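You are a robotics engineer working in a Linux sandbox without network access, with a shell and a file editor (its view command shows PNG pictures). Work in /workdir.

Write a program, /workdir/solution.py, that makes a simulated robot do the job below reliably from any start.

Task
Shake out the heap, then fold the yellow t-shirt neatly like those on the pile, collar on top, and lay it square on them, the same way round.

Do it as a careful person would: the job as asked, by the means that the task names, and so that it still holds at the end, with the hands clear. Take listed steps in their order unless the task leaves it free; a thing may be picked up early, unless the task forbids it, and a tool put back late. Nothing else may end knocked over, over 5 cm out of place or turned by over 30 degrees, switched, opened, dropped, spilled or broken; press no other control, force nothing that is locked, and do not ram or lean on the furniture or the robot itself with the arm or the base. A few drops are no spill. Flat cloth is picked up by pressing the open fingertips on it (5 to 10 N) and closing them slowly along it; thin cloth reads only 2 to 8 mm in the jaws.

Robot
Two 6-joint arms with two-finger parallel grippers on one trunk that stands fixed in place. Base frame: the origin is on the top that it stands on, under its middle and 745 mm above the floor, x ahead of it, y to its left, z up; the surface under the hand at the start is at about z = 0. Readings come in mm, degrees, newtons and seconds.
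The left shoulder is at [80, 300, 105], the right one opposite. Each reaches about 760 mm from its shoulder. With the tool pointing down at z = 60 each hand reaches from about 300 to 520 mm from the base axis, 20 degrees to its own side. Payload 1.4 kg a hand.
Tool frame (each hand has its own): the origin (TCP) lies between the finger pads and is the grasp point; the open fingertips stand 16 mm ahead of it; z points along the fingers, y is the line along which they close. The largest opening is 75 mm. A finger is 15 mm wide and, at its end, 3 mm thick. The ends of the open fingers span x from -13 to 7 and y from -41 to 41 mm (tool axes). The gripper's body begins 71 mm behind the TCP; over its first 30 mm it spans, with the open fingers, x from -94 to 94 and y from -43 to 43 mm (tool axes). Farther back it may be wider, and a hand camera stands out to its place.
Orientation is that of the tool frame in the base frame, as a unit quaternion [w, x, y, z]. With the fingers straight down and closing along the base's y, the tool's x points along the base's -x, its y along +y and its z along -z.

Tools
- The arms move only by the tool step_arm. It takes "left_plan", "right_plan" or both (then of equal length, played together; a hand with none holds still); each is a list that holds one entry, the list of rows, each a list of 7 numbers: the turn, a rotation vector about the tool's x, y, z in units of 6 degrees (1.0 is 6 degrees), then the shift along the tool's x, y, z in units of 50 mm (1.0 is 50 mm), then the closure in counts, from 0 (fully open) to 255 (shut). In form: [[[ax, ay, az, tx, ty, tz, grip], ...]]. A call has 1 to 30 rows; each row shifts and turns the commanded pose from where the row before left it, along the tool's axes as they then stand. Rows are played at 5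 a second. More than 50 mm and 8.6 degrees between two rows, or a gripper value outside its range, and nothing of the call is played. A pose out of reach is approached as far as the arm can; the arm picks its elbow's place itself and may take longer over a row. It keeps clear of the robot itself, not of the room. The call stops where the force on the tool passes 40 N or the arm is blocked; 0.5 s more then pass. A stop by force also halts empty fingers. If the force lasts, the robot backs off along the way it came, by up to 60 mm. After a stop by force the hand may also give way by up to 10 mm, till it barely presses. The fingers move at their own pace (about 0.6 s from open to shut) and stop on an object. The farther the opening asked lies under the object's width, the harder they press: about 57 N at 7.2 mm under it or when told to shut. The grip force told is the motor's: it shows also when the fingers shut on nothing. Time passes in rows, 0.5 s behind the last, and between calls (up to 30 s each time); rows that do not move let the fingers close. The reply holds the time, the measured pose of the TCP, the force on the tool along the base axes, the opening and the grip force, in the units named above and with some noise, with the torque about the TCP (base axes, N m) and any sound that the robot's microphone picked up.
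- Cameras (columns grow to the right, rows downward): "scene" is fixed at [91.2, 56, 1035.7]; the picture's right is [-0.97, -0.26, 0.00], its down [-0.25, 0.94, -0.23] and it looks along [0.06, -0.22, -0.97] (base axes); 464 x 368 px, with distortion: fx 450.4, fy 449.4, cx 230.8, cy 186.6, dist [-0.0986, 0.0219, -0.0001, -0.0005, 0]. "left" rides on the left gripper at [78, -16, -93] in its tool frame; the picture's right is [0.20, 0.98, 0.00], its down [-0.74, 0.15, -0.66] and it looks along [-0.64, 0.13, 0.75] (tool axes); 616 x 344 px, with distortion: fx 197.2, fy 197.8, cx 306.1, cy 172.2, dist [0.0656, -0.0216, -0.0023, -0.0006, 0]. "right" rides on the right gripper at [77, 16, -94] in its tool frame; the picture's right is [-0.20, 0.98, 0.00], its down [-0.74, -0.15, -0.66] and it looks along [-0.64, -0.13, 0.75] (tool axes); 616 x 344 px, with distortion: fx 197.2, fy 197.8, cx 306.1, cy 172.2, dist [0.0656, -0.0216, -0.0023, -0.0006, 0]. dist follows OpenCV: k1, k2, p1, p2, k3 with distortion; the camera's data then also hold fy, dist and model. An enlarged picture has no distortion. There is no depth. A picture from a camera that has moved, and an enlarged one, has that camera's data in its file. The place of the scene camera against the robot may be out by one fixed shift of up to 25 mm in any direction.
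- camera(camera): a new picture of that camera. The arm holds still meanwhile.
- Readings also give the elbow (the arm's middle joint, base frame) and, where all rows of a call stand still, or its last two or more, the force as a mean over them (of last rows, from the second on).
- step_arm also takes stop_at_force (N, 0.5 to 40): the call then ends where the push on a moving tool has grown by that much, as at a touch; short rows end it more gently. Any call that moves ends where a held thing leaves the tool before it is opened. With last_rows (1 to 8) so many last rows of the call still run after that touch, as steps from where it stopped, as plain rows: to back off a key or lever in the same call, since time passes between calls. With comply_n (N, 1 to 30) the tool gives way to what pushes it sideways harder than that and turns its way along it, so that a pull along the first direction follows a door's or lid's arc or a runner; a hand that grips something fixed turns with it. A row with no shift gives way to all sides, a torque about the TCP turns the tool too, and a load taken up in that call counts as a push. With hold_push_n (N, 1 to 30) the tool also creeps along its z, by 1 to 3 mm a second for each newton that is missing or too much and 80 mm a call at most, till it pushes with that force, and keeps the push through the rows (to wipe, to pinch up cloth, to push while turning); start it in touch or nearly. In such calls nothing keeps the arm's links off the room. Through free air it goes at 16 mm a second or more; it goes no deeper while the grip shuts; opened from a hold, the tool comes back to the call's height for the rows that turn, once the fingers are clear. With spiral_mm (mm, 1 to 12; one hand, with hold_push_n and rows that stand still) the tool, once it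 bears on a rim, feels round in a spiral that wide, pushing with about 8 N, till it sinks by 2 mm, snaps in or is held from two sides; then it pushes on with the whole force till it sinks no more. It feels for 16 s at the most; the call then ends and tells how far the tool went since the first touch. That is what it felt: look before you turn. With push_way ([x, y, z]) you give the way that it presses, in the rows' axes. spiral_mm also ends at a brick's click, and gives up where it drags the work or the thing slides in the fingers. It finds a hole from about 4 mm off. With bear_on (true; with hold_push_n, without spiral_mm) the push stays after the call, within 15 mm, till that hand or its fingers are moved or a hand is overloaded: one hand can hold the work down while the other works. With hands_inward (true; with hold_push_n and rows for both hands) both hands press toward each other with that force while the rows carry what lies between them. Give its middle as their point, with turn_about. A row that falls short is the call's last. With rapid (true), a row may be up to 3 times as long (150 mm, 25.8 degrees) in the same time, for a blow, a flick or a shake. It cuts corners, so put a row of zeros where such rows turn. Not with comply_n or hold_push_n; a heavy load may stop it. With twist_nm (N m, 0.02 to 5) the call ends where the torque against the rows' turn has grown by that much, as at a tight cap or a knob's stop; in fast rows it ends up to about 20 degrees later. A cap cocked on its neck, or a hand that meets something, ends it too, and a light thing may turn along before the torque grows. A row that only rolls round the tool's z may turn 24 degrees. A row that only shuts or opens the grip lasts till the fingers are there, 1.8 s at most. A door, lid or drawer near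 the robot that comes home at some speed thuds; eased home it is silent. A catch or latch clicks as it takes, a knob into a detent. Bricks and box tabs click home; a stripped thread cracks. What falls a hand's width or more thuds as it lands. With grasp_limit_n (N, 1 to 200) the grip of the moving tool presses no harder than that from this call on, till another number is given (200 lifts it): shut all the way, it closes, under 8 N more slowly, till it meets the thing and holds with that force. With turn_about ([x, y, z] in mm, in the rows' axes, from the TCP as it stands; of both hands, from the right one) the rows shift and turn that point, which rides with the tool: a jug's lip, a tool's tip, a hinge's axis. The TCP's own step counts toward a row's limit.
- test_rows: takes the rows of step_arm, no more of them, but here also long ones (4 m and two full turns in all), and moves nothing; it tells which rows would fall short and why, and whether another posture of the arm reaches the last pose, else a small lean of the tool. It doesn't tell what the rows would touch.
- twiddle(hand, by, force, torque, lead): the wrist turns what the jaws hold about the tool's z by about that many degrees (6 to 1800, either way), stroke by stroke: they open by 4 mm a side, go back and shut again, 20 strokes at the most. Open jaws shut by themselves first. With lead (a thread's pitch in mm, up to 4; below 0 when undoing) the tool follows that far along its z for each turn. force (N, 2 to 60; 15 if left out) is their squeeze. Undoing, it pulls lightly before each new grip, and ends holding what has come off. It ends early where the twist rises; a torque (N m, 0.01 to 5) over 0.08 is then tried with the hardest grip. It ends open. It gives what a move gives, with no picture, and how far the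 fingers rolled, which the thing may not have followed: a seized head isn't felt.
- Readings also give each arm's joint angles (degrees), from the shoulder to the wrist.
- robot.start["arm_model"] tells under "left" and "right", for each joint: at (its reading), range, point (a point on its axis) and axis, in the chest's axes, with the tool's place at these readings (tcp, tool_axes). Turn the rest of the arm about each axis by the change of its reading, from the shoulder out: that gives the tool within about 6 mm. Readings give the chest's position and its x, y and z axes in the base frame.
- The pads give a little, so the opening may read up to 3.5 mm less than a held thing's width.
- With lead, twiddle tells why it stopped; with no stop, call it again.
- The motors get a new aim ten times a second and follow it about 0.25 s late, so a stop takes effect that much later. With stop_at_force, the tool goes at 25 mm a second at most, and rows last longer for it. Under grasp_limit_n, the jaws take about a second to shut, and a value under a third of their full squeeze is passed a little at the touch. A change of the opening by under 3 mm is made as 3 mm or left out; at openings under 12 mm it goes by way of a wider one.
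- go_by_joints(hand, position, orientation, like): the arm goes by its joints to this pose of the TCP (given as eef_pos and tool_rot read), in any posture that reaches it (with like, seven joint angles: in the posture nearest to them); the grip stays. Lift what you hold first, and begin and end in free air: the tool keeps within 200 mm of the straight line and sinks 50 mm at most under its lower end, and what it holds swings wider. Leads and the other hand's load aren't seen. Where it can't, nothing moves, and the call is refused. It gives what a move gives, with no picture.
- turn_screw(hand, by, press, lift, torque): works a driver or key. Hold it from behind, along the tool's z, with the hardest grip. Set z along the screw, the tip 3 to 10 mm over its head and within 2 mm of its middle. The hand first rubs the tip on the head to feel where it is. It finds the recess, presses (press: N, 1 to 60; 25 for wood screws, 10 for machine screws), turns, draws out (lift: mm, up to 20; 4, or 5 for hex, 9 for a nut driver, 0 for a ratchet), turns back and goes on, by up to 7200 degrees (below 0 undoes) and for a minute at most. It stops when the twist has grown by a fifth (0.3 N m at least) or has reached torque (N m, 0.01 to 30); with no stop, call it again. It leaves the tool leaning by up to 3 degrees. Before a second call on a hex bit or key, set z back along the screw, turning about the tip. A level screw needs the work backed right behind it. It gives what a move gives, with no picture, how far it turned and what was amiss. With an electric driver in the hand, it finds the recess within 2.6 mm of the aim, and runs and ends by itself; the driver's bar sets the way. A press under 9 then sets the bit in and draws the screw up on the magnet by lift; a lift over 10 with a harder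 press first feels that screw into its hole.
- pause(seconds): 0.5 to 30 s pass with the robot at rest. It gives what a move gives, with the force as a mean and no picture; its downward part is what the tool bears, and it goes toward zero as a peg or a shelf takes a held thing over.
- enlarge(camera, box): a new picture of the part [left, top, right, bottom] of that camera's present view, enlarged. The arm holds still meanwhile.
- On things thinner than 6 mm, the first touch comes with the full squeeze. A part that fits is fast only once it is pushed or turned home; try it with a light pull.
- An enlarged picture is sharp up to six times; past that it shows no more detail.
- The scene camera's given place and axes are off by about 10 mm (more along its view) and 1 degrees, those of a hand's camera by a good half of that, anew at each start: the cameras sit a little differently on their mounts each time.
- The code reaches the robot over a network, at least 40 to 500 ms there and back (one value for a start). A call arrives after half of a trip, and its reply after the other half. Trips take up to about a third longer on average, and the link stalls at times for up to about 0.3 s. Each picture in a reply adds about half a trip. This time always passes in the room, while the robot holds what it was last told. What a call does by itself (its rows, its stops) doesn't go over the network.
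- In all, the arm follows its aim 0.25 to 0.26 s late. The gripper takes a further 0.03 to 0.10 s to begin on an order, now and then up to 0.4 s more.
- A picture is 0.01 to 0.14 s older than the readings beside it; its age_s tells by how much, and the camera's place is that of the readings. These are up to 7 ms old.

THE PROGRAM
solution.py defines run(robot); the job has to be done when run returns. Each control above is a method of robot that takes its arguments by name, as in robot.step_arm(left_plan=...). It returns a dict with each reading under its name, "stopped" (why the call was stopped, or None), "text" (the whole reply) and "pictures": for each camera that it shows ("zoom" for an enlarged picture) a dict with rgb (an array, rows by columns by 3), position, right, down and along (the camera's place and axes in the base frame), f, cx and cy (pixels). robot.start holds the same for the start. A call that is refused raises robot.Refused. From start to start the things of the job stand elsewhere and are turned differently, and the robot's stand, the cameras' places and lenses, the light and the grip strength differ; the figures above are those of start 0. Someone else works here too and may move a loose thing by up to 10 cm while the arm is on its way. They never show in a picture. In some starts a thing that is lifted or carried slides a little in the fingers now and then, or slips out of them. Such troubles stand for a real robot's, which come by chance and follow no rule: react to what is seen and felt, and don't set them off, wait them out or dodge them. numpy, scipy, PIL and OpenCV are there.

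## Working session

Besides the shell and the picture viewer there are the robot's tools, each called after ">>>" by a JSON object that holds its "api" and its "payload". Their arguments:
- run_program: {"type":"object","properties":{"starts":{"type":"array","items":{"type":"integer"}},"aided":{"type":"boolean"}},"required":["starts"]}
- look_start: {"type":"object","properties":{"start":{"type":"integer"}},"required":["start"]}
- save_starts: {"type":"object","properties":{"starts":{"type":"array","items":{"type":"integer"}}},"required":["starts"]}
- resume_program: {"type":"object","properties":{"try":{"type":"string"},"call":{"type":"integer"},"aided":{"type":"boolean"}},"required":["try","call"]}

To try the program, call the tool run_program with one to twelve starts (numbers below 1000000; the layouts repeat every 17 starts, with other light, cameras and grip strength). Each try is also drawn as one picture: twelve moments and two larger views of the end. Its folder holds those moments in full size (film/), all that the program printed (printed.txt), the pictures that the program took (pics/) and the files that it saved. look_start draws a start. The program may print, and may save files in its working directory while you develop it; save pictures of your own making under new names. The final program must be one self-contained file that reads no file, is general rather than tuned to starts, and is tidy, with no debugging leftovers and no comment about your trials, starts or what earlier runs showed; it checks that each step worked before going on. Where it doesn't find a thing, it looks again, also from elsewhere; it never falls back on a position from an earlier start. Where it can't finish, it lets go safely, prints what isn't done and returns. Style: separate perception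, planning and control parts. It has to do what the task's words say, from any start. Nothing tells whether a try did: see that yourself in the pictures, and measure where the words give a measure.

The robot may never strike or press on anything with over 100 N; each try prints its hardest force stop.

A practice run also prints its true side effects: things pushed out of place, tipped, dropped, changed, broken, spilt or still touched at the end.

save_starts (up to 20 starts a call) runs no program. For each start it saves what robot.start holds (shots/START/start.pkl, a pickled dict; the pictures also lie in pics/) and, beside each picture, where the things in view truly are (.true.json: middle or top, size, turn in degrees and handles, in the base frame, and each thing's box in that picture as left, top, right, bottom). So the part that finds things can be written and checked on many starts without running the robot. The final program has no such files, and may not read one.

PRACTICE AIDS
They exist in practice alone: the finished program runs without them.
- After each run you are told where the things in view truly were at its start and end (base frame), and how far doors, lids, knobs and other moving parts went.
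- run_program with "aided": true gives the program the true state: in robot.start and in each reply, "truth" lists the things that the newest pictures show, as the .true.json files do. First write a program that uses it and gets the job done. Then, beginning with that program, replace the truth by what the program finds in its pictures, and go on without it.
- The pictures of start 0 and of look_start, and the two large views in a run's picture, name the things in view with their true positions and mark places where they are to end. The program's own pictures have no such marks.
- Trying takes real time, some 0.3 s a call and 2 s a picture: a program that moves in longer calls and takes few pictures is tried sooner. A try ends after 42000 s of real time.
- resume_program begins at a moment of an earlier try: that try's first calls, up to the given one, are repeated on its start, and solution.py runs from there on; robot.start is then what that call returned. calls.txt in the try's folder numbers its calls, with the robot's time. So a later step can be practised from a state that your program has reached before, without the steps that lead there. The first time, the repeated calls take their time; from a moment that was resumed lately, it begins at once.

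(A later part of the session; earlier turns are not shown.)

```bash
cd /workdir; ls; wc -l src/*.py; cat solution.py
```

```text
pics
runs
shots
solution.py
src
start0
tmp
    65 src/a_head.py
   173 src/b_sight.py
   340 src/c_reach.py
    41 src/ctl0.py
   157 src/d_calib.py
    88 src/dev.py
   118 src/e_arms.py
   191 src/f_station.py
   110 src/g_shirt.py
   206 src/h_moves.py
   467 src/i_plans.py
   239 src/j_job.py
    30 src/kin.py
    38 src/x_ops.py
  2263 total
import sys; sys.path.insert(0,'/workdir/src')
import j_job
from dev import *
@guarded
def run(robot):
    j_job.V.update(once=1,hangs=4)
    j_job.run(robot)
```

```bash
cd /workdir; cat src/j_job.py
```

```text
from h_moves import *
# =============================================================================
# The job
# =============================================================================

PACKET_TOP, SLIP_ON_BOARD = PILE_TOP + 28.0, 10.0
FLAT_FIT, FOLDED_FIT, EDGE_TOLERANCE = 0.62, 0.45, 25.0


class Job:
    def __init__(self, robot):
        self.station = Station(robot)
        self.handler = Handler(self.station)
        self.arms, self.cell = self.station.arms, self.station.cell
        self.cloth = self.shape = self.frame = self.fit = None
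        self.pile_hand = self.pile_place = self.home = self.pile = None
        self.top, self.surveys = (pink, PILE_TOP), [9, 7]

    def prepare(self):
        self.pile_hand, glimpsed = self.station.spot_pile()
        self.cell.open_side = SIDE[self.pile_hand]
        area, centre = patch_in(self.station.view_from_above(self.pile_hand, glimpsed), *self.top)
        self.pile_place = centre if area else glimpsed
        self.station.robot.note('pile at', glimpsed, area, centre)  # DEV
        self.station.calibrate(self.pile_place)

    def locate(self, shape, guess, shift=80, turn=25):
        """Looks at the shirt, which should have this shape, and tells how well it has."""
        self.cloth, self.shape = self.station.look(15.0 if shape is FOLDED else 4.0), shape
        self.frame, self.fit = match(self.cloth, shape, guess, shift, turn)
        self.station.robot.show(None, self.cloth.rgb, [], [self.cloth.outline, self.frame.place(shape)])  # DEV
        self.station.robot.note('located', self.station.robot.name, self.frame.origin, round(self.frame.heading, 1), round(self.fit, 2), self.cloth.area)  # DEV
        return self.fit

    def stage(self, number, name):  # DEV
        self.station.robot.stage, self.station.robot.name, self.station.robot.probing = number, name, bool(number)  # DEV
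# DEV
    @staticmethod
    def check(fine, trouble):
        if not fine:
            raise Untidy(trouble)

    def insist(self, step, *arguments):
        """Takes a step; where the fingers miss the cloth, looks again and repeats it."""
        for _ in range(3):
            try:
                return step(*arguments)
            except Missed as trouble:
                self.station.robot.note('Missed', trouble)  # DEV
                if self.frame:
                    self.locate(self.shape, self.frame, 110, 15)
        return step(*arguments)

    def hang_by_tips(self, skirt, askew):
        self.cloth, self.frame = self.station.look(), None
        self.station.robot.show('heap', self.cloth.rgb, [grip.point for grip in tip_grips(self.cloth, skirt, askew)[0].values()])  # DEV
        self.handler.shake_out(tip_grips(self.cloth, skirt, askew), self.cloth, BY_CUFFS)
        return self.locate(pattern(end=295), Frame([480, 45 * self.cell.open_side], 180))

    def hang_by_hem(self):
        self.handler.shake_out([hem_grips(self.cloth, self.frame, slack) for slack in ((9, -27), (54, -63))], self.cloth, BY_HEM)
        return self.locate(pattern(), Frame([155, 0], BY_HEM.slant * self.cell.open_side))

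    def survey(self):
        if self.surveys:
            self.station.survey(self.cloth, self.frame, self.surveys.pop(0))
            self.locate(self.shape, self.frame, 30, 5)

    def spread_out(self):
        """Shakes the shirt out by its tips until its hem shows, and then by the hem until all of it lies flat."""
        askew = False
        for _ in range(9):
            if _ >= V.get('hangs', 9): break  # DEV
            skirt = self.frame and find_skirt(self.cloth, self.frame)
            try:
                if skirt:
                    self.shape, self.frame = SKIRT, skirt
                    self.survey()
                    self.stage('1', 'hem')  # DEV
                    with contextlib.suppress(NoWay, Missed):
                        if self.insist(self.hang_by_hem) > FLAT_FIT and abs(self.frame.heading) < 12:
                            return self.survey()
                        continue
                self.stage('', 'cuff')  # DEV
                self.insist(self.hang_by_tips, skirt, askew)
                askew = True
            except Slipped:
                self.station.robot.note('Slipped')  # DEV
                self.frame, askew = None, False
        raise Setback("the shirt does not come to lie flat")

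    def fold_by_hanging(self):
        side, hands = self.cell.open_side, (self.pile_hand, OTHER[self.pile_hand])
        self.handler.shake_out([dict(zip(hands, fold_line_grips(self.cloth, self.frame, side, inset)))
                                for inset in (15, 24, 35, 50)], self.cloth, BY_SIDE)
        return self.locate(pattern([-side]), Frame([325, 228 * side], -90 * side))

    def fold_side(self, side, folded):
        """Folds in what sticks out on one side, with both hands at once if they can."""
        moves = side_fold(self.cloth, self.frame, side)
        if not moves:
            return
        try:
            self.handler.carry([moves], self.cloth)
        except NoWay:
            self.station.robot.note('one by one')  # DEV
            for move in moves:
                self.handler.carry([[move]], self.cloth)
        self.locate(pattern(folded), self.frame, 20, 5)

    def fold_sides(self):
        """Folds both sides over the back; a shirt that lies face up is turned over with the first of them."""
        side = self.cell.open_side
        if self.cloth.flower is None:
            self.stage('2', 'side')  # DEV
            self.insist(self.fold_side, side, [side])
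            side = -side
        else:
            self.stage('2', 'sidehang')  # DEV
            self.check(self.insist(self.fold_by_hanging) > 0.45, "the shirt did not land flat when it was turned over")
        self.stage('3', 'side')  # DEV
        self.insist(self.fold_side, side, (1, -1))
        self.stage('', 'tuck')  # DEV
        for side in (-side, side):
            with contextlib.suppress(NoWay, Missed):
                self.insist(self.fold_side, side, (1, -1))
        self.check(self.fit > FOLDED_FIT, "the sides are not folded in straight")

    def fold_across(self):
        self.handler.carry(cross_folds(self.cloth, self.frame), self.cloth, 45.0)
        self.check(self.locate(FOLDED, self.frame, 40, 10) > FOLDED_FIT, "the hem did not come to lie on the shoulders")

    def see_top(self, place):
        colour, z = self.top
        return self.station.look_at_pile(self.pile_hand, place, colour, z - 6)

    def find_pile(self, place):
        """The frame of the pile that stands near a place."""
        for _ in range(3):
            top = self.see_top(place)
            if np.linalg.norm(top.centre - place) < 30:
                break
            place = top.centre
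        pile, fit = folded_frame(top, self.pile)
        self.station.robot.show('pile', top.rgb, [top.flower], [top.outline, pile.place(PILED)])  # DEV
        self.station.robot.note('pile', pile.place(FOLDED_MIDDLE), round(pile.heading, 1), round(fit, 2), top.area, pile.local(top.flower), self.station.robot.things())  # DEV
        return pile

    def way_onto(self, pile):
        """Moves by which the hands can lay the shirt on a pile that stands there, or None."""
        self.cell.pile = pile
        options = (stacking(self.cloth, self.frame, pile, span) for span in FOLD_SPANS)
        return next((moves for moves in options if any(carries(self.cell, self.arms.now, moves, 45.0))), None)

    def slide_pile(self, goal):
        self.cell.pile = None
        self.handler.slide(self.pile_hand, sliding(self.cell, self.pile_hand, self.pile, goal, min(self.top[1], PILE_TOP + 12)))
        self.pile = goal

    def fetch_pile(self):
        """Slides the pile to where both hands reach it."""
        self.home = self.pile = self.find_pile(self.pile_place)
        for goal in itertools.islice(filter(self.way_onto, pile_places(self.cloth, self.pile)), 3):
            self.station.robot.note('goal', goal.place(FOLDED_MIDDLE), goal.heading)  # DEV
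            self.slide_pile(goal)
            self.pile = self.find_pile(goal.place(FOLDED_MIDDLE))
            if self.way_onto(self.pile):
                return
        raise NoWay("there is no place where both hands reach the pile")

    def lay_on(self):
        self.check(self.fit > FOLDED_FIT, "the folded shirt has come apart")
        moves = self.way_onto(self.pile)
        if not moves:
            raise NoWay("the hands cannot take the shirt to the pile")
        self.handler.carry([moves], self.cloth, 45.0)
        self.top = (yellow, PACKET_TOP)

    def inspect(self):
        """Whether the shirt lies face up and square on the pile."""
        top = self.see_top(self.pile.place(FOLDED_MIDDLE))
        self.station.robot.show('top', top.rgb, [], [top.outline, self.pile.place(PILED)])  # DEV
        self.station.robot.note('margins', margins(top, self.pile), top.flower is not None and self.pile.local(top.flower), self.station.robot.things())  # DEV
        self.station.robot.close_ups(self)  # DEV
        return top.flower is not None and abs(margins(top, self.pile)).max() < EDGE_TOLERANCE

    def return_pile(self):
        """Slides the pile back; the shirts stop a little short, since they may have slipped ahead on their board."""
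        middle = self.pile.local(self.see_top(self.pile.place(FOLDED_MIDDLE)).centre)
        goal = Frame(self.home.origin + SLIP_ON_BOARD * unit(slide_corner(self.home, self.pile) - self.home.place(FOLDED_MIDDLE)
                                                             - [0, self.cell.open_side]), self.home.heading)
        for _ in range(3):
            self.slide_pile(goal)
            self.pile = Frame(self.see_top(goal.place(FOLDED_MIDDLE)).centre, goal.heading, middle)
            self.station.robot.note('back', self.pile.origin - goal.origin, self.station.robot.things())  # DEV
            if np.linalg.norm(self.pile.origin - goal.origin) < 22:
                self.station.robot.close_ups(self, 'home')  # DEV
                return
        raise Setback("the pile is not quite back in its place")

    def shake_and_fold(self):
        self.spread_out()
        self.fold_sides()
        self.stage('4', 'half')  # DEV
        self.insist(self.fold_across)

    def do(self):
        self.prepare()
        try:
            self.shake_and_fold()
        except Setback as trouble:
            print(f"Starting over: {trouble}.")
            self.station.robot.note('Setback', trouble)  # DEV
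            if V.get('once'): raise  # DEV
            self.handler.put_down()
            self.frame = None
            self.shake_and_fold()
        self.fetch_pile()
        self.stage('5', 'half')  # DEV
        self.insist(self.lay_on)
        self.check(self.inspect(), "the shirt does not lie square on the pile")

    def tidy_up(self):
        self.handler.put_down()
        if V.get('stay'): return  # DEV
        if self.pile is not self.home:
            self.return_pile()


def run(robot):
    job, troubles = Job(robot), []
    robot.job(job)  # DEV
    for part in (job.do, job.tidy_up, job.station.withdraw):
        try:
            part()
        except (Setback, robot.Refused) as trouble:
            robot.trace()  # DEV
            troubles.append(str(trouble))
    print(f"Not done: {'; '.join(troubles)}." if troubles else "The shirt lies folded on the pile.")
```

```bash
cd /workdir; cat src/i_plans.py
```

```text
from c_reach import *
from g_shirt import *
# =============================================================================
# Planning: grips, and the courses along which the cloth is carried
# =============================================================================
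# A move is (grip, course); a course lists the fingertips' x, y and z and how far the cloth has been turned.

CORNER_INSET, OVERHANG, STROKE_ROOM, FOLD_SPANS = 18.0, 15.0, 25.0, (135.0, 150.0, 120.0)
RELEASE_LEAN = 45.0
# Row by row as the fingers shut, the shares that are left of a grip's opening, sweep and roll.
CLOSING = np.array([(1, 1, 1), (0.85, 0.6, 0.4), (0.62, 0.35, 0.2), (0.4, 0.15, 0.05), (0.18, 0.03, 0), (0, 0.01, 0), (0, 0, 0)])
ARC = np.array([(0.08, 0.3), (0.3, 0.62), (0.5, 0.7), (0.7, 0.6), (0.92, 0.22), (1.0, 0.0)])


class Bite(NamedTuple):
    """How far in an edge is gripped, how far the hand dips for it, and the least that its layers read in the jaws."""
    depth: float
    dip: float
    gap: float


HEM, FLANK, PACKET = Bite(26, 1.5, 1.7), Bite(22, 2.0, 1.3), Bite(35, 6.5, 5.4)
DOUBLE_HEM, DOUBLE_FLANK = Bite(34, 6.0, 2.9), Bite(30, 4.5, 2.9)


class Grip:
    """A pinch whose fingertips come down on both sides of `point` and meet there."""
    sweep, dip, roll, skid, gap = 0.0, 0.0, 0.0, 0.0, EMPTY_GAP

    def __init__(self, point, outward, opening=42.0, slack=(-45, 45)):
        self.point, self.outward, self.opening, self.slack = np.asarray(point, float), unit(outward), opening, slack

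    def spins(self, hand):
        heading = bearing(self.point - foot(hand))
        return [heading + wrap(bearing(self.outward) + quarter - heading) for quarter in (90, -90)]

    def sense(self, spin):
        return np.sign(direction(spin + 90) @ self.outward)

    def choices(self, cell, hand, spin):
        sense = self.sense(spin)
        return cell.choices(hand, at_height(self.point, 0.0), spin, self.slack, [-sense * (self.dip + self.roll)],
                            stroke=(sense * self.sweep, sense * self.roll))

    def widening(self, closed):
        """How much farther the fingers must open to pass the edge when the pinch ends in this pose."""
        return obliquity(closed[3] - bearing(self.outward) - 90) if self.sweep else 1.0

    def width(self, closed):
        return min(self.opening * self.widening(closed), OPEN)

    def closing(self, closed, more_dip=0.0):
        """The poses from where the open fingers come down to where they are shut."""
        sense, sweep = self.sense(closed[3]), self.sweep * self.widening(closed)
        cants = (self.dip + more_dip + self.roll * (1 - CLOSING[:, 2:])) / self.widening(closed)
        poses = stroked(np.tile(closed, (len(CLOSING), 1)), sense * sweep * CLOSING[:, 1:2], sense * (self.dip + self.roll - cants))
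        poses[:, :2] -= self.skid * (closed[4:] @ direction(closed[3])) * direction(closed[3])
        return poses + sweep * np.radians(cants[0]) * CLOSING[:, :1] * UP


class Scoop(Grip):
    """A grip that takes all layers at an edge: one finger holds them down, the other sweeps in along the table.

    The hand dips towards the sweeping finger, and rolls farther that way as friction bends the wrist back.
    """
    roll, run_up = 6.0, 11.0

    def __init__(self, edge, outward, bite, slack=(-36, 36)):
        super().__init__(edge - bite.depth * unit(outward), outward, bite.depth + self.run_up, slack)
        self.sweep, self.dip, self.gap = self.opening / 2, bite.dip, bite.gap


class SlantScoop(Scoop):
    """A scoop that meets its edge aslant, and so must allow for the mm that the fingertips skid for each degree of tilt."""
    run_up, skid = 17.0, 0.25


def by_hand(grips):
    return dict(zip(SIDE, sorted(grips, key=lambda grip: -grip.point[1])))


def tip_grips(cloth, skirt, askew):
    """Pairs of grips at the tips of the outline, the likeliest to be the cuffs first.

    On a heap those are the outermost sharp tips. A shirt that was held `askew`, by a cuff and the opposite corner of the
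    hem, lies with its other cuff farthest ahead.
    """
    tips = cloth.tips(45)
    if len(tips) < 2:
        raise Setback("the shirt shows no tips to hold it by")
    sharp = np.array([point for point, _, _ in tips[:max(sum(share < 0.345 for _, _, share in tips), 2)]])
    wanted = sharp[[sharp[:, 1].argmax(), sharp[:, 1].argmin()]]
    if skirt:
        wanted = skirt.place(CUFF * [[1, 1], [1, -1]])
    elif askew:
        far = max((point for point, _, _ in tips), key=lambda point: point[0])
        wanted = [far, max(wanted, key=lambda point: np.linalg.norm(point - far))]
    pairs = [pair for pair in itertools.combinations(tips, 2) if np.linalg.norm(pair[0][0] - pair[1][0]) > 120]
    pairs.sort(key=lambda pair: cdist(wanted, [pair[0][0], pair[1][0]]).min(1).sum())
    return [by_hand(Grip(point - 11 * outward, outward) for point, outward, _ in pair) for pair in pairs[:5]]


def hem_grips(cloth, frame, slack):
    """Grips at both corners of the hem; `slack` is how far the hands may turn towards and away from the flanks."""
    grips, tips = [], [tip[0] for tip in cloth.tips(25)]
    for side in (1, -1):
        corner, outward = frame.place([0, side * HALF_WIDTH]), frame.way([-1, side])
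        near = [tip for tip in tips if np.linalg.norm(tip - corner) < 28]
        corner = near[0] if near else cloth.edge(corner, outward)
        down, aside = frame.way([-1, 0]), frame.way([0, side])
        flank = cloth.edge(corner - 22 * down, aside, 3.0)
        grips.append(Scoop(cloth.edge(flank - 12 * aside, down, 3.0), down, HEM, side * np.array(slack)))
    return by_hand(grips)


def fold_line_grips(cloth, frame, side, inset):
    """Grips at the hem and at the shoulder, on the line along which that side is folded."""
    up = frame.way([1, 0])
    hem = cloth.edge(frame.place([0, side * (SIDE_FOLD - 2)]), -up, 3.0)
    shoulder = cloth.edge(frame.place([407, side * (SIDE_FOLD + 10)]), up, 3.0)
    return Scoop(hem, -up, HEM), Grip(shoulder - inset * up, frame.way([-0.35, side]))


def fold_over(grip, target, z):
    """The move that carries a grip over the line halfway to its target."""
    share, rise = ARC.T[:, :, None]
    way = target - grip.point
    return grip, np.hstack([grip.point + share * way, rise * np.linalg.norm(way) / 2 + share * z, 0 * share])


def side_fold(cloth, frame, side):
    """The moves that fold in what lies beyond one side's fold line, at the sleeve and nearest to the hem."""
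    (u, v), outward, moves = (frame.local(cloth.outline) * [1, side]).T, frame.way([0, side]), []
    for upper in (True, False):
        zone = u > CROSS_FOLD + 15 if upper else u < CROSS_FOLD - 45
        reach = v[zone].max(initial=0)
        overhang = reach - SIDE_FOLD
        if overhang > (OVERHANG if upper else OVERHANG / 2):
            tip = u[zone & (v > reach - min(40, 0.4 * overhang))]
            at = (tip.min() + tip.max()) / 2
            edge = cloth.edge(frame.place([at if upper else min(at, tip.min() + 22), side * reach]), outward)
            grip = Scoop(edge, outward, FLANK._replace(depth=np.clip(0.35 * overhang, FLANK.depth, 27)))
            held = frame.local(grip.point)
            line = min(SIDE_FOLD + 2, side * held[1] - 18) if upper else SIDE_FOLD - 6
            moves.append(fold_over(grip, frame.place([held[0] - 8 * upper, 2 * side * line - held[1]]), 13.0))
    return moves


def flanks(cloth, frame, u):
    """The v of both edges of a shirt whose sides are folded in."""
    edges = frame.local([cloth.edge(frame.place([u, side * SIDE_FOLD]), frame.way([0, side])) for side in (1, -1)])
    return np.clip(abs(edges[:, 1]), SIDE_FOLD - 12, SIDE_FOLD + 12) * [1, -1]


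def end_grip(frame, edge, bite, slack):
    """A grip on one side of the folded shirt's lower end; the hand may turn by `slack` to make room for the other."""
    return Scoop(edge, frame.way([-1, 0]), bite, np.sign(frame.local(edge)[1]) * np.array([27, -slack]))


def flank_grip(cloth, frame, side):
    """A grip near the hem that sweeps in aslant over the folded flank."""
    edge = cloth.edge(frame.place([22, side * SIDE_FOLD]), frame.way([0, side]), 4.0, 30.0)
    return SlantScoop(edge, frame.way([-1, side]), DOUBLE_FLANK, side * np.array([9, -18]))


def cross_folds(cloth, frame):
    """Pairs of moves that lay the hem over to the shoulders and draw it taut, the best for the shirt's heading first."""
    places = flanks(cloth, frame, 35.0) - [CORNER_INSET, -CORNER_INSET]
    at_hem = [end_grip(frame, cloth.edge(frame.place([0, v]), frame.way([-1, 0])), DOUBLE_HEM, 63) for v in places]
    options = [(at_hem, 3.0), ([flank_grip(cloth, frame, side) for side in (1, -1)], 8.0)]
    for grips, spread in options[::1 if abs(frame.heading) < 45 else -1]:
        held = frame.local([grip.point for grip in grips])
        half = np.ptp(held[:, 1]) / 2 + spread
        yield [fold_over(grip, frame.place([FOLDED_HEM - u, side * half]), 17.0) for grip, u, side in zip(grips, held[:, 0], (1, -1))]


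def stacking(cloth, frame, pile, span):
    """The moves that lift the folded shirt by its fold and lay it on the pile, its other face up."""
    middle, places = flanks(cloth, frame, CROSS_FOLD + 45).mean(), (span / 2, -span / 2)
    fold = frame.local([cloth.edge(frame.place([CROSS_FOLD, middle + v]), frame.way([-1, 0])) for v in places])[:, 0].mean()
    held, turn = fold + PACKET.depth, wrap(pile.heading + 180 - frame.heading)
    drop, end = LENGTH - held, held + (CROSS_FOLD - fold) / 2 - 9
    lift = [(*frame.place([held + ahead, middle]), z, 0) for ahead, z in ((8, 35), (55, 125), (80, PILE_TOP + drop + 12))]
    lay = [(*pile.place([end + ahead, 0]), PILE_TOP + z, turn)
           for ahead, z in ((drop + 30, drop + 12), (drop + 26, drop - 38), (0.63 * drop, 0.52 * drop), (50, 50), (0, 18))]
    course = np.vstack([lift, np.linspace(lift[-1], lay[0], 5)[1:-1], lay])
    return [(end_grip(frame, frame.place([fold, middle + v]), PACKET, 45),
             course + [(*turned([0, v], frame.heading + angle), 0, 0) for angle in course[:, 3]]) for v in places]


def sequence(*stages):
    return {hand: [stage[hand] for stage in stages] for hand in stages[0]}


def pinches(cell, now, grips):
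    """For each way round of the hands, the poses in which they can make their grips, as (cost, poses), cheapest first."""
    ways = [[(hand, grip.choices(cell, hand, spin)) for spin in grip.spins(hand)] for hand, grip in grips.items()]
    return [cell.matches(dict(choices), now) for choices in itertools.product(*ways)]


def approach(cell, now, poses, height=135.0):
    """Legs that bring the hands to a little above these poses."""
    for rise in (60, 40):
        up = cell.rows({**now, **poses}, {hand: [p + rise * UP] for hand, p in poses.items()}, (), 80, 20)
        legs = up and cell.route(now, {hand: up[hand][-1] for hand in poses}, height)
        if legs:
            return legs
    raise NoWay(f"no clear path for the {' and '.join(poses)} hand")


def along_course(hand, closed, end, course):
    """Poses along a course, changing evenly from the one at the pinch to the one at its end."""
    travel = np.cumsum(np.linalg.norm(np.diff(np.vstack([closed[:3], course[:, :3]]), axis=0), axis=1))
    total, poses = course[-1, 3], []
    for (*point, turn), share in zip(course[:-1], travel / travel[-1]):
        heading = bearing(point[:2] - foot(hand))
        spin = (1 - share) * (closed[3] + turn) + share * (end[3] + turn - total)
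        lean = (1 - share) * turned(closed[4:], turn) + share * turned(end[4:], turn - total)
        poses.append([*point, np.clip(spin, heading - 104, heading + 104), *lean])
    return np.vstack([on_tips(poses), end])


def leaving(held, way, opening):
    """The poses of a hand that has opened towards one side, has stroked on that way, and has risen."""
    closing = tool_axes(held)[:, 1]
    ahead = np.r_[np.sign(closing[:2] @ way) * closing[:2], np.zeros(4)]
    return held + opening * (np.c_[[0.5, 0.96, 1.08]] * ahead + abs(closing[2]) / 2 * UP) + np.c_[[1.0, 1.5, 46.0]] * UP


def landings(cell, hand, grip, closed, course):
    """The choices of poses in which to let go at the end of a course: the mirror image of the pinch is best."""
    *tip, turn = course[-1]
    back = unit(grip.point - course[0, :2])
    sense, skew = grip.sense(closed[3]), round(2 * wrap(closed[3] - bearing(back) - 90, 180))
    lean = closed[4:] + (RELEASE_LEAN - closed[4:] @ back) * back
    return cell.choices(hand, np.array(tip), closed[3] + turn - skew, (min(skew, 0) - 27, max(skew, 0) + 27),
                        sense * np.array([48, 34, 18, 0, -18, -36]), turned(lean, turn), (-sense * STROKE_ROOM, 0.0))


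def carries(cell, now, moves, pace):
    """Ways to make one move, or two at once, best first, as (grips, poses at the pinch, paths, courses) by hand."""
    options = []
    for hands in itertools.permutations(SIDE, len(moves)):
        grips, courses = (dict(zip(hands, part)) for part in zip(*moves))
        for found in pinches(cell, now, grips):
            for cost, closed in found[:21:20]:
                choices = {hand: landings(cell, hand, grips[hand], closed[hand], courses[hand]) for hand in hands}
                options += [(cost + more, grips, courses, closed, end) for more, end in cell.matches(choices, now)[:1]]
    for cost, grips, courses, closed, end in sorted(options, key=lambda option: option[0])[:4]:
        keys = {hand: along_course(hand, closed[hand], end[hand], courses[hand]) for hand in grips}
        paths = cell.rows({**now, **closed}, keys, [-1], pace, 15)
        cell.last_cost = cost  # DEV
        if paths:
            yield grips, closed, paths, courses


# =============================================================================
# Planning: holding the shirt up and laying it out
# =============================================================================

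HANG_HEIGHT = 455.0


class Lay(NamedTuple):
    """How cloth that hangs `length` from the hands is laid out; y and slant count towards the pile's side."""
    length: float
    x: float
    y: float
    stroke: float
    slant: float = 0.0
    shakes: int = 0
    sweep: float = 50.0
    pace: float = 55.0
    widest: float = 0.0


BY_CUFFS = Lay(280, 220, 20, stroke=120, shakes=2, pace=70, widest=490)
BY_HEM = Lay(400, 175, 0, stroke=170, slant=5.0)
BY_SIDE = Lay(228, 240, 8, stroke=150, sweep=210)


def holding(hand, xy, z, spin, under_shelf):
    """A pose for holding cloth: the higher and farther out it is, the more the tool leans."""
    heading, radius = bearing(xy - foot(hand)), np.linalg.norm(xy - foot(hand))
    lean = np.interp(z, [0, 140, 330, 460], [np.interp(radius, [160, 280, 520, 650], [-12, 16, 16, 45]), 45, 85, 100])
    if under_shelf:
        heading = np.interp(z, [200, 400], [heading, SIDE[hand] * np.interp(xy[1] * SIDE[hand], [-50, 120], [-15, 20])])
    roll = np.interp(z, [100, 350], [100, 70])
    return on_tips([*xy, z, heading + np.clip(spin - heading, -roll, roll), *(lean * direction(heading))])


class Hang:
    """Both hands holding the cloth, their fingertips `span` apart."""

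    def __init__(self, cell, span, spins):
        self.cell, self.span, self.spins = cell, span, spins

    def pair(self, middle, z, turn=0.0):
        return {hand: holding(hand, middle + side * self.span / 2 * direction(90 + turn), z, self.spins[hand] + turn,
                              side != self.cell.open_side) for hand, side in SIDE.items()}

    def aside(self, widest=0.0):
        """The y of the hands' middle that keeps them from under the shelf."""
        return self.cell.open_side * max(widest / 2 - 118, self.span / 2 - 110)

    def aloft(self, x, z, widest=0.0):
        return self.pair([x, self.aside(widest)], z)

    def laying(self, now, lay):
        """Paths that shake the cloth, lower its edge to the table, and lay it out by drawing the hands back."""
        side = self.cell.open_side
        shaking = [self.aloft(575, z) for z in (max(lay.length, 370), 460) * lay.shakes]
        for more, inward in ((0, 0), (15, 0), (15, 15), (30, 15), (50, 25), (80, 35)):
            x, stages = lay.x + more, []
            for ahead, z in ((620, max(lay.length + 35, 400)), (620, lay.length + 14), (620 - lay.sweep, lay.length - 18),
                             (min(x + 200, 600 - lay.sweep), 158), (x + 55, 42), (x, 4)):
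                y = lay.y - inward + (ahead - x) * np.tan(np.radians(lay.slant))
                stages.append(self.pair([ahead, side * (max(y, side * self.aside()) if z > 295 else y)], z, side * lay.slant))
            paths = self.cell.rows(now, sequence(*shaking, *stages), (), [120] * len(shaking) + [25, 40, 35] + [lay.pace] * 3, 24)
            if paths:
                return paths
        raise Setback("no way to lay the shirt down")


def draping(cell, now, hand):
    """A path that draws cloth which hangs from one hand across the middle of the table, towards that hand's side."""
    side = SIDE[hand]
    for top in (300, 220, 150):
        keys = [holding(hand, np.array([x, y * side]), z, now[hand][3], side != cell.open_side)
                for x, y, z in ((400, 60, top), (360, -110, top), (340, 120, 130), (340, 250, 6))]
        paths = cell.rows(now, {hand: keys}, (), 60, 20)
        if paths:
            return paths
    raise NoWay("no way to lay the shirt down")


def lifts(cell, now, grips, widest):
    """Ways to hold the cloth up by two grips, best first, as (grips, poses at the pinch, paths, hang)."""
    between = grips["left"].point - grips["right"].point
    middle, turn = grips["left"].point - between / 2, wrap(90 - bearing(between))
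    options = []
    for found in pinches(cell, now, grips):
        ranked = []
        for cost, closed in found:
            spins = {hand: np.clip(closed[hand][3] + turn, -35 * side - 85, -35 * side + 85) for hand, side in SIDE.items()}
            ranked.append((cost + sum(((spins[hand] - closed[hand][3] - turn) / 60)**2 for hand in SIDE), closed, spins))
        options += sorted(ranked, key=lambda option: option[0])[:25:8]
    for _, closed, spins in sorted(options, key=lambda option: option[0])[:8]:
        hang = Hang(cell, max(np.linalg.norm(between) + (-15 if widest else 10), 180), spins)
        raised = {hand: p + 55 * UP for hand, p in closed.items()}
        for x, z in ((480, 255), (410, 145)):
            places = np.linspace([*middle, 55, -turn], [x, middle[1] / 2, z, -turn / 3], 2 + int(abs(turn) / 40))[1:]
            stages = [hang.pair(place[:2], *place[2:]) for place in places]
            paths = cell.rows(closed, sequence(raised, *stages, hang.aloft(535, 330), hang.aloft(565, HANG_HEIGHT, widest)),
                              (), 85, 22)
            if paths:
                yield grips, closed, paths, hang


# =============================================================================
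# Planning: poses for looking and for being seen
# =============================================================================

PILE_RADIUS = 150.0


def park_pose(hand):
    return pose([450.0, 310.0 * SIDE[hand]], 120.0, 0.0, 68.0)


def showing_pose(cell, hand, tip, lean_bearing, camera, other):
    """A pose that shows the fingertips to the camera past the gripper's body, or None."""
    heading = bearing(tip[:2] - foot(hand))
    grid = np.array([(heading + spin, heading + way, size) for spin in range(-90, 91, 30) for way in range(-160, 161, 20)
                     for size in range(30, 81, 8)])
    poses = on_tips(np.c_[np.tile(tip, (len(grid), 1)), grid[:, 0], (grid[:, 2] * direction(grid[:, 1])).T])
    sight = np.einsum("nij,i->nj", tool_axes(poses), unit(camera - tip))
    clear = np.degrees(np.arccos(-sight[:, 2])) > np.where(sight[:, 0] < -0.2, 62, 50)
    lowest = (cell.obstacle(hand, poses)[0][:, 3:8, 2] - BALL_RADII[3:8]).min(1)
    fine = clear & (lowest > tip[2] + 25) & (cell.strain(hand, poses, other) < 0.5)
    fine &= cell.strain(hand, poses - 65 * UP, other) < 0.5
    cost = grid[:, 2] / 20 + abs(grid[:, 1] - heading - lean_bearing) / 50 + abs(grid[:, 0] - heading) / 120
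    return poses[fine][cost[fine].argmin()] if fine.any() else None


def camera_angles(cell, hand, poses, points):
    """For each pose, the lines from the hand's camera to the points, and how far down and aside they lie in its view."""
    sights = points - cell.obstacle(hand, poses)[0][:, None, CAMERA_BALL]
    x, y, z = np.moveaxis(sights @ tool_axes(poses), -1, 0)
    return sights, np.degrees(np.arctan2(0.2 * SIDE[hand] * y - x, z)), np.degrees(np.arctan2(abs(y), np.hypot(x, z)))


def viewing_poses(cell, hand, point, radius, other):
    """Poses in which the hand's camera has a circle in view beyond the fingertips, the steepest view first."""
    heading = bearing(point - foot(hand))
    grid = np.reshape(np.meshgrid(range(-150, 101, 50), range(-150, 151, 50), (170, 230, 290, 350), range(-90, 91, 45),
                                  range(0, 61, 15), range(-30, 31, 15)), (6, -1)).T
    poses = np.c_[point + turned(grid[:, :2], heading), grid[:, 2], heading + grid[:, 3], turned(grid[:, 4:], heading)]
    poses = poses[cell.strain(hand, poses, other) < 0.2]
    sights, down, aside = camera_angles(cell, hand, poses, at_height(point + radius * direction(np.arange(0, 360, 45)).T, PILE_TOP))
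    beyond = np.maximum.reduce([2 * (2 - down), down - 42, aside - 44, 0 * down]).max(1)
    middle = sights.mean(1)
    return poses[np.argsort(np.hypot(*middle[:, :2].T) / -middle[:, 2] + beyond / 8)][:30:3]


def survey_poses(cell, hand, now, points, outward, count):
    """A tour of poses, as unlike as can be, from which the hand's camera looks down on a corner of the shirt's edge."""
    poses = np.random.default_rng(0).uniform([130, -220, 80, -105, -45, -45], [570, 360, 190, 105, 45, 45], (8000, 6))
    poses[:, 1] *= SIDE[hand]
    poses[:, 3] += np.degrees(np.arctan2(*(poses[:, :2] - foot(hand)).T[::-1]))
    poses = poses[cell.strain(hand, poses, cell.obstacle(OTHER[hand], now[OTHER[hand]])) == 0]
    sights, down, aside = camera_angles(cell, hand, poses, points)
    shown = (down > 2) & (down < np.where(aside > 28, 75, 35)) & (aside < 52)
    shown &= np.linalg.norm(sights, axis=-1) < -2.2 * sights[..., 2]
    worth = np.linalg.eigvalsh(np.einsum("np,pi,pj->nij", shown, outward[:, :2], outward[:, :2])) @ [1.0, 0.1]
    poses = poses[np.argsort(-worth)[:np.clip((worth > 12).sum(), 60, 300)]]
    angles = joint_angles(hand, poses[:, :3], tool_axes(poses))[0]
    apart, chosen, tour = cdist(angles, angles), [0], [0]
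    while len(chosen) < count:
        chosen.append(apart[chosen].min(0).argmax())
    while len(tour) < count:
        tour.append(min(set(chosen) - set(tour), key=apart[tour[-1]].item))
    return poses[tour]


# =============================================================================
# Planning: sliding the pile
# =============================================================================

BOARD = np.array([270.0, 220.0])


def pile_places(cloth, pile):
    """Places beside the folded shirt to which the pile could be slid, best first."""
    side = np.sign(pile.place(FOLDED_MIDDLE)[1] - cloth.centre[1])
    heading = pile.heading - np.clip(wrap(pile.heading + 4, 180), -24, 24)
    corners = FOLDED_MIDDLE + BOARD / 2 * [[1, 1], [1, -1], [-1, 1], [-1, -1]]
    for turn, ahead, room in itertools.product((0, 15, -15), (0, 30, -30), (15, 50)):
        x = 390 + 25 * direction(heading)[0] + ahead
        breadth = abs(Frame([x, 0], heading + turn, FOLDED_MIDDLE).place(corners)[:, 1]).max()
        yield Frame([x, side * ((cloth.outline[:, 1] * side).max() + breadth + room)], heading + turn, FOLDED_MIDDLE)


def slide_corner(start, goal):
    """Where the pile's middle turns on its way round the front of the arm's foot."""
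    ends = [frame.place(FOLDED_MIDDLE) for frame in (start, goal)]
    outer = max(ends, key=lambda point: abs(point[1]))
    return np.array([np.clip(290.0, outer[0], max(ends[0][0], ends[1][0])), outer[1]])


def sliding(cell, hand, start, goal, z):
    """Poses that press on the pile's middle and take it from one frame to another."""
    first, corner, last = start.place(FOLDED_MIDDLE), slide_corner(start, goal), goal.place(FOLDED_MIDDLE)
    travel = np.r_[0, np.cumsum(np.linalg.norm(np.diff([first, corner, last], axis=0), axis=1) + 1e-6)]
    shares = np.linspace(0, 1, 2 + int(travel[-1] / 45))
    points = resample(np.array([first, corner, last]), np.interp(shares * travel[-1], travel, range(3)))
    turn, options = wrap(goal.heading - start.heading), []
    for spin in bearing(points.mean(0) - foot(hand)) + np.arange(-60, 61, 30):
        found = [cell.choices(hand, np.array([*point, z]), spin + (share - 0.5) * turn) for point, share in zip(points, shares)]
        if all(len(poses) for poses, _ in found):
            options.append((sum(costs[0] for _, costs in found), np.array([poses[0, 0] for poses, _ in found])))
    if not options:
        raise NoWay("no way to slide the pile")
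    keys = min(options, key=lambda option: option[0])[1]
    rows = np.r_[0, np.cumsum(spacing({hand: keys}, 22.0, 6.0) + 1e-6)]
    ticks = np.r_[0.0, 0.08, 0.16, 0.28, 0.5, np.linspace(min(1, rows[-1]), rows[-1], 1 + int(rows[-1]))]
    return resample(keys, np.interp(ticks, rows, range(len(keys))))
```

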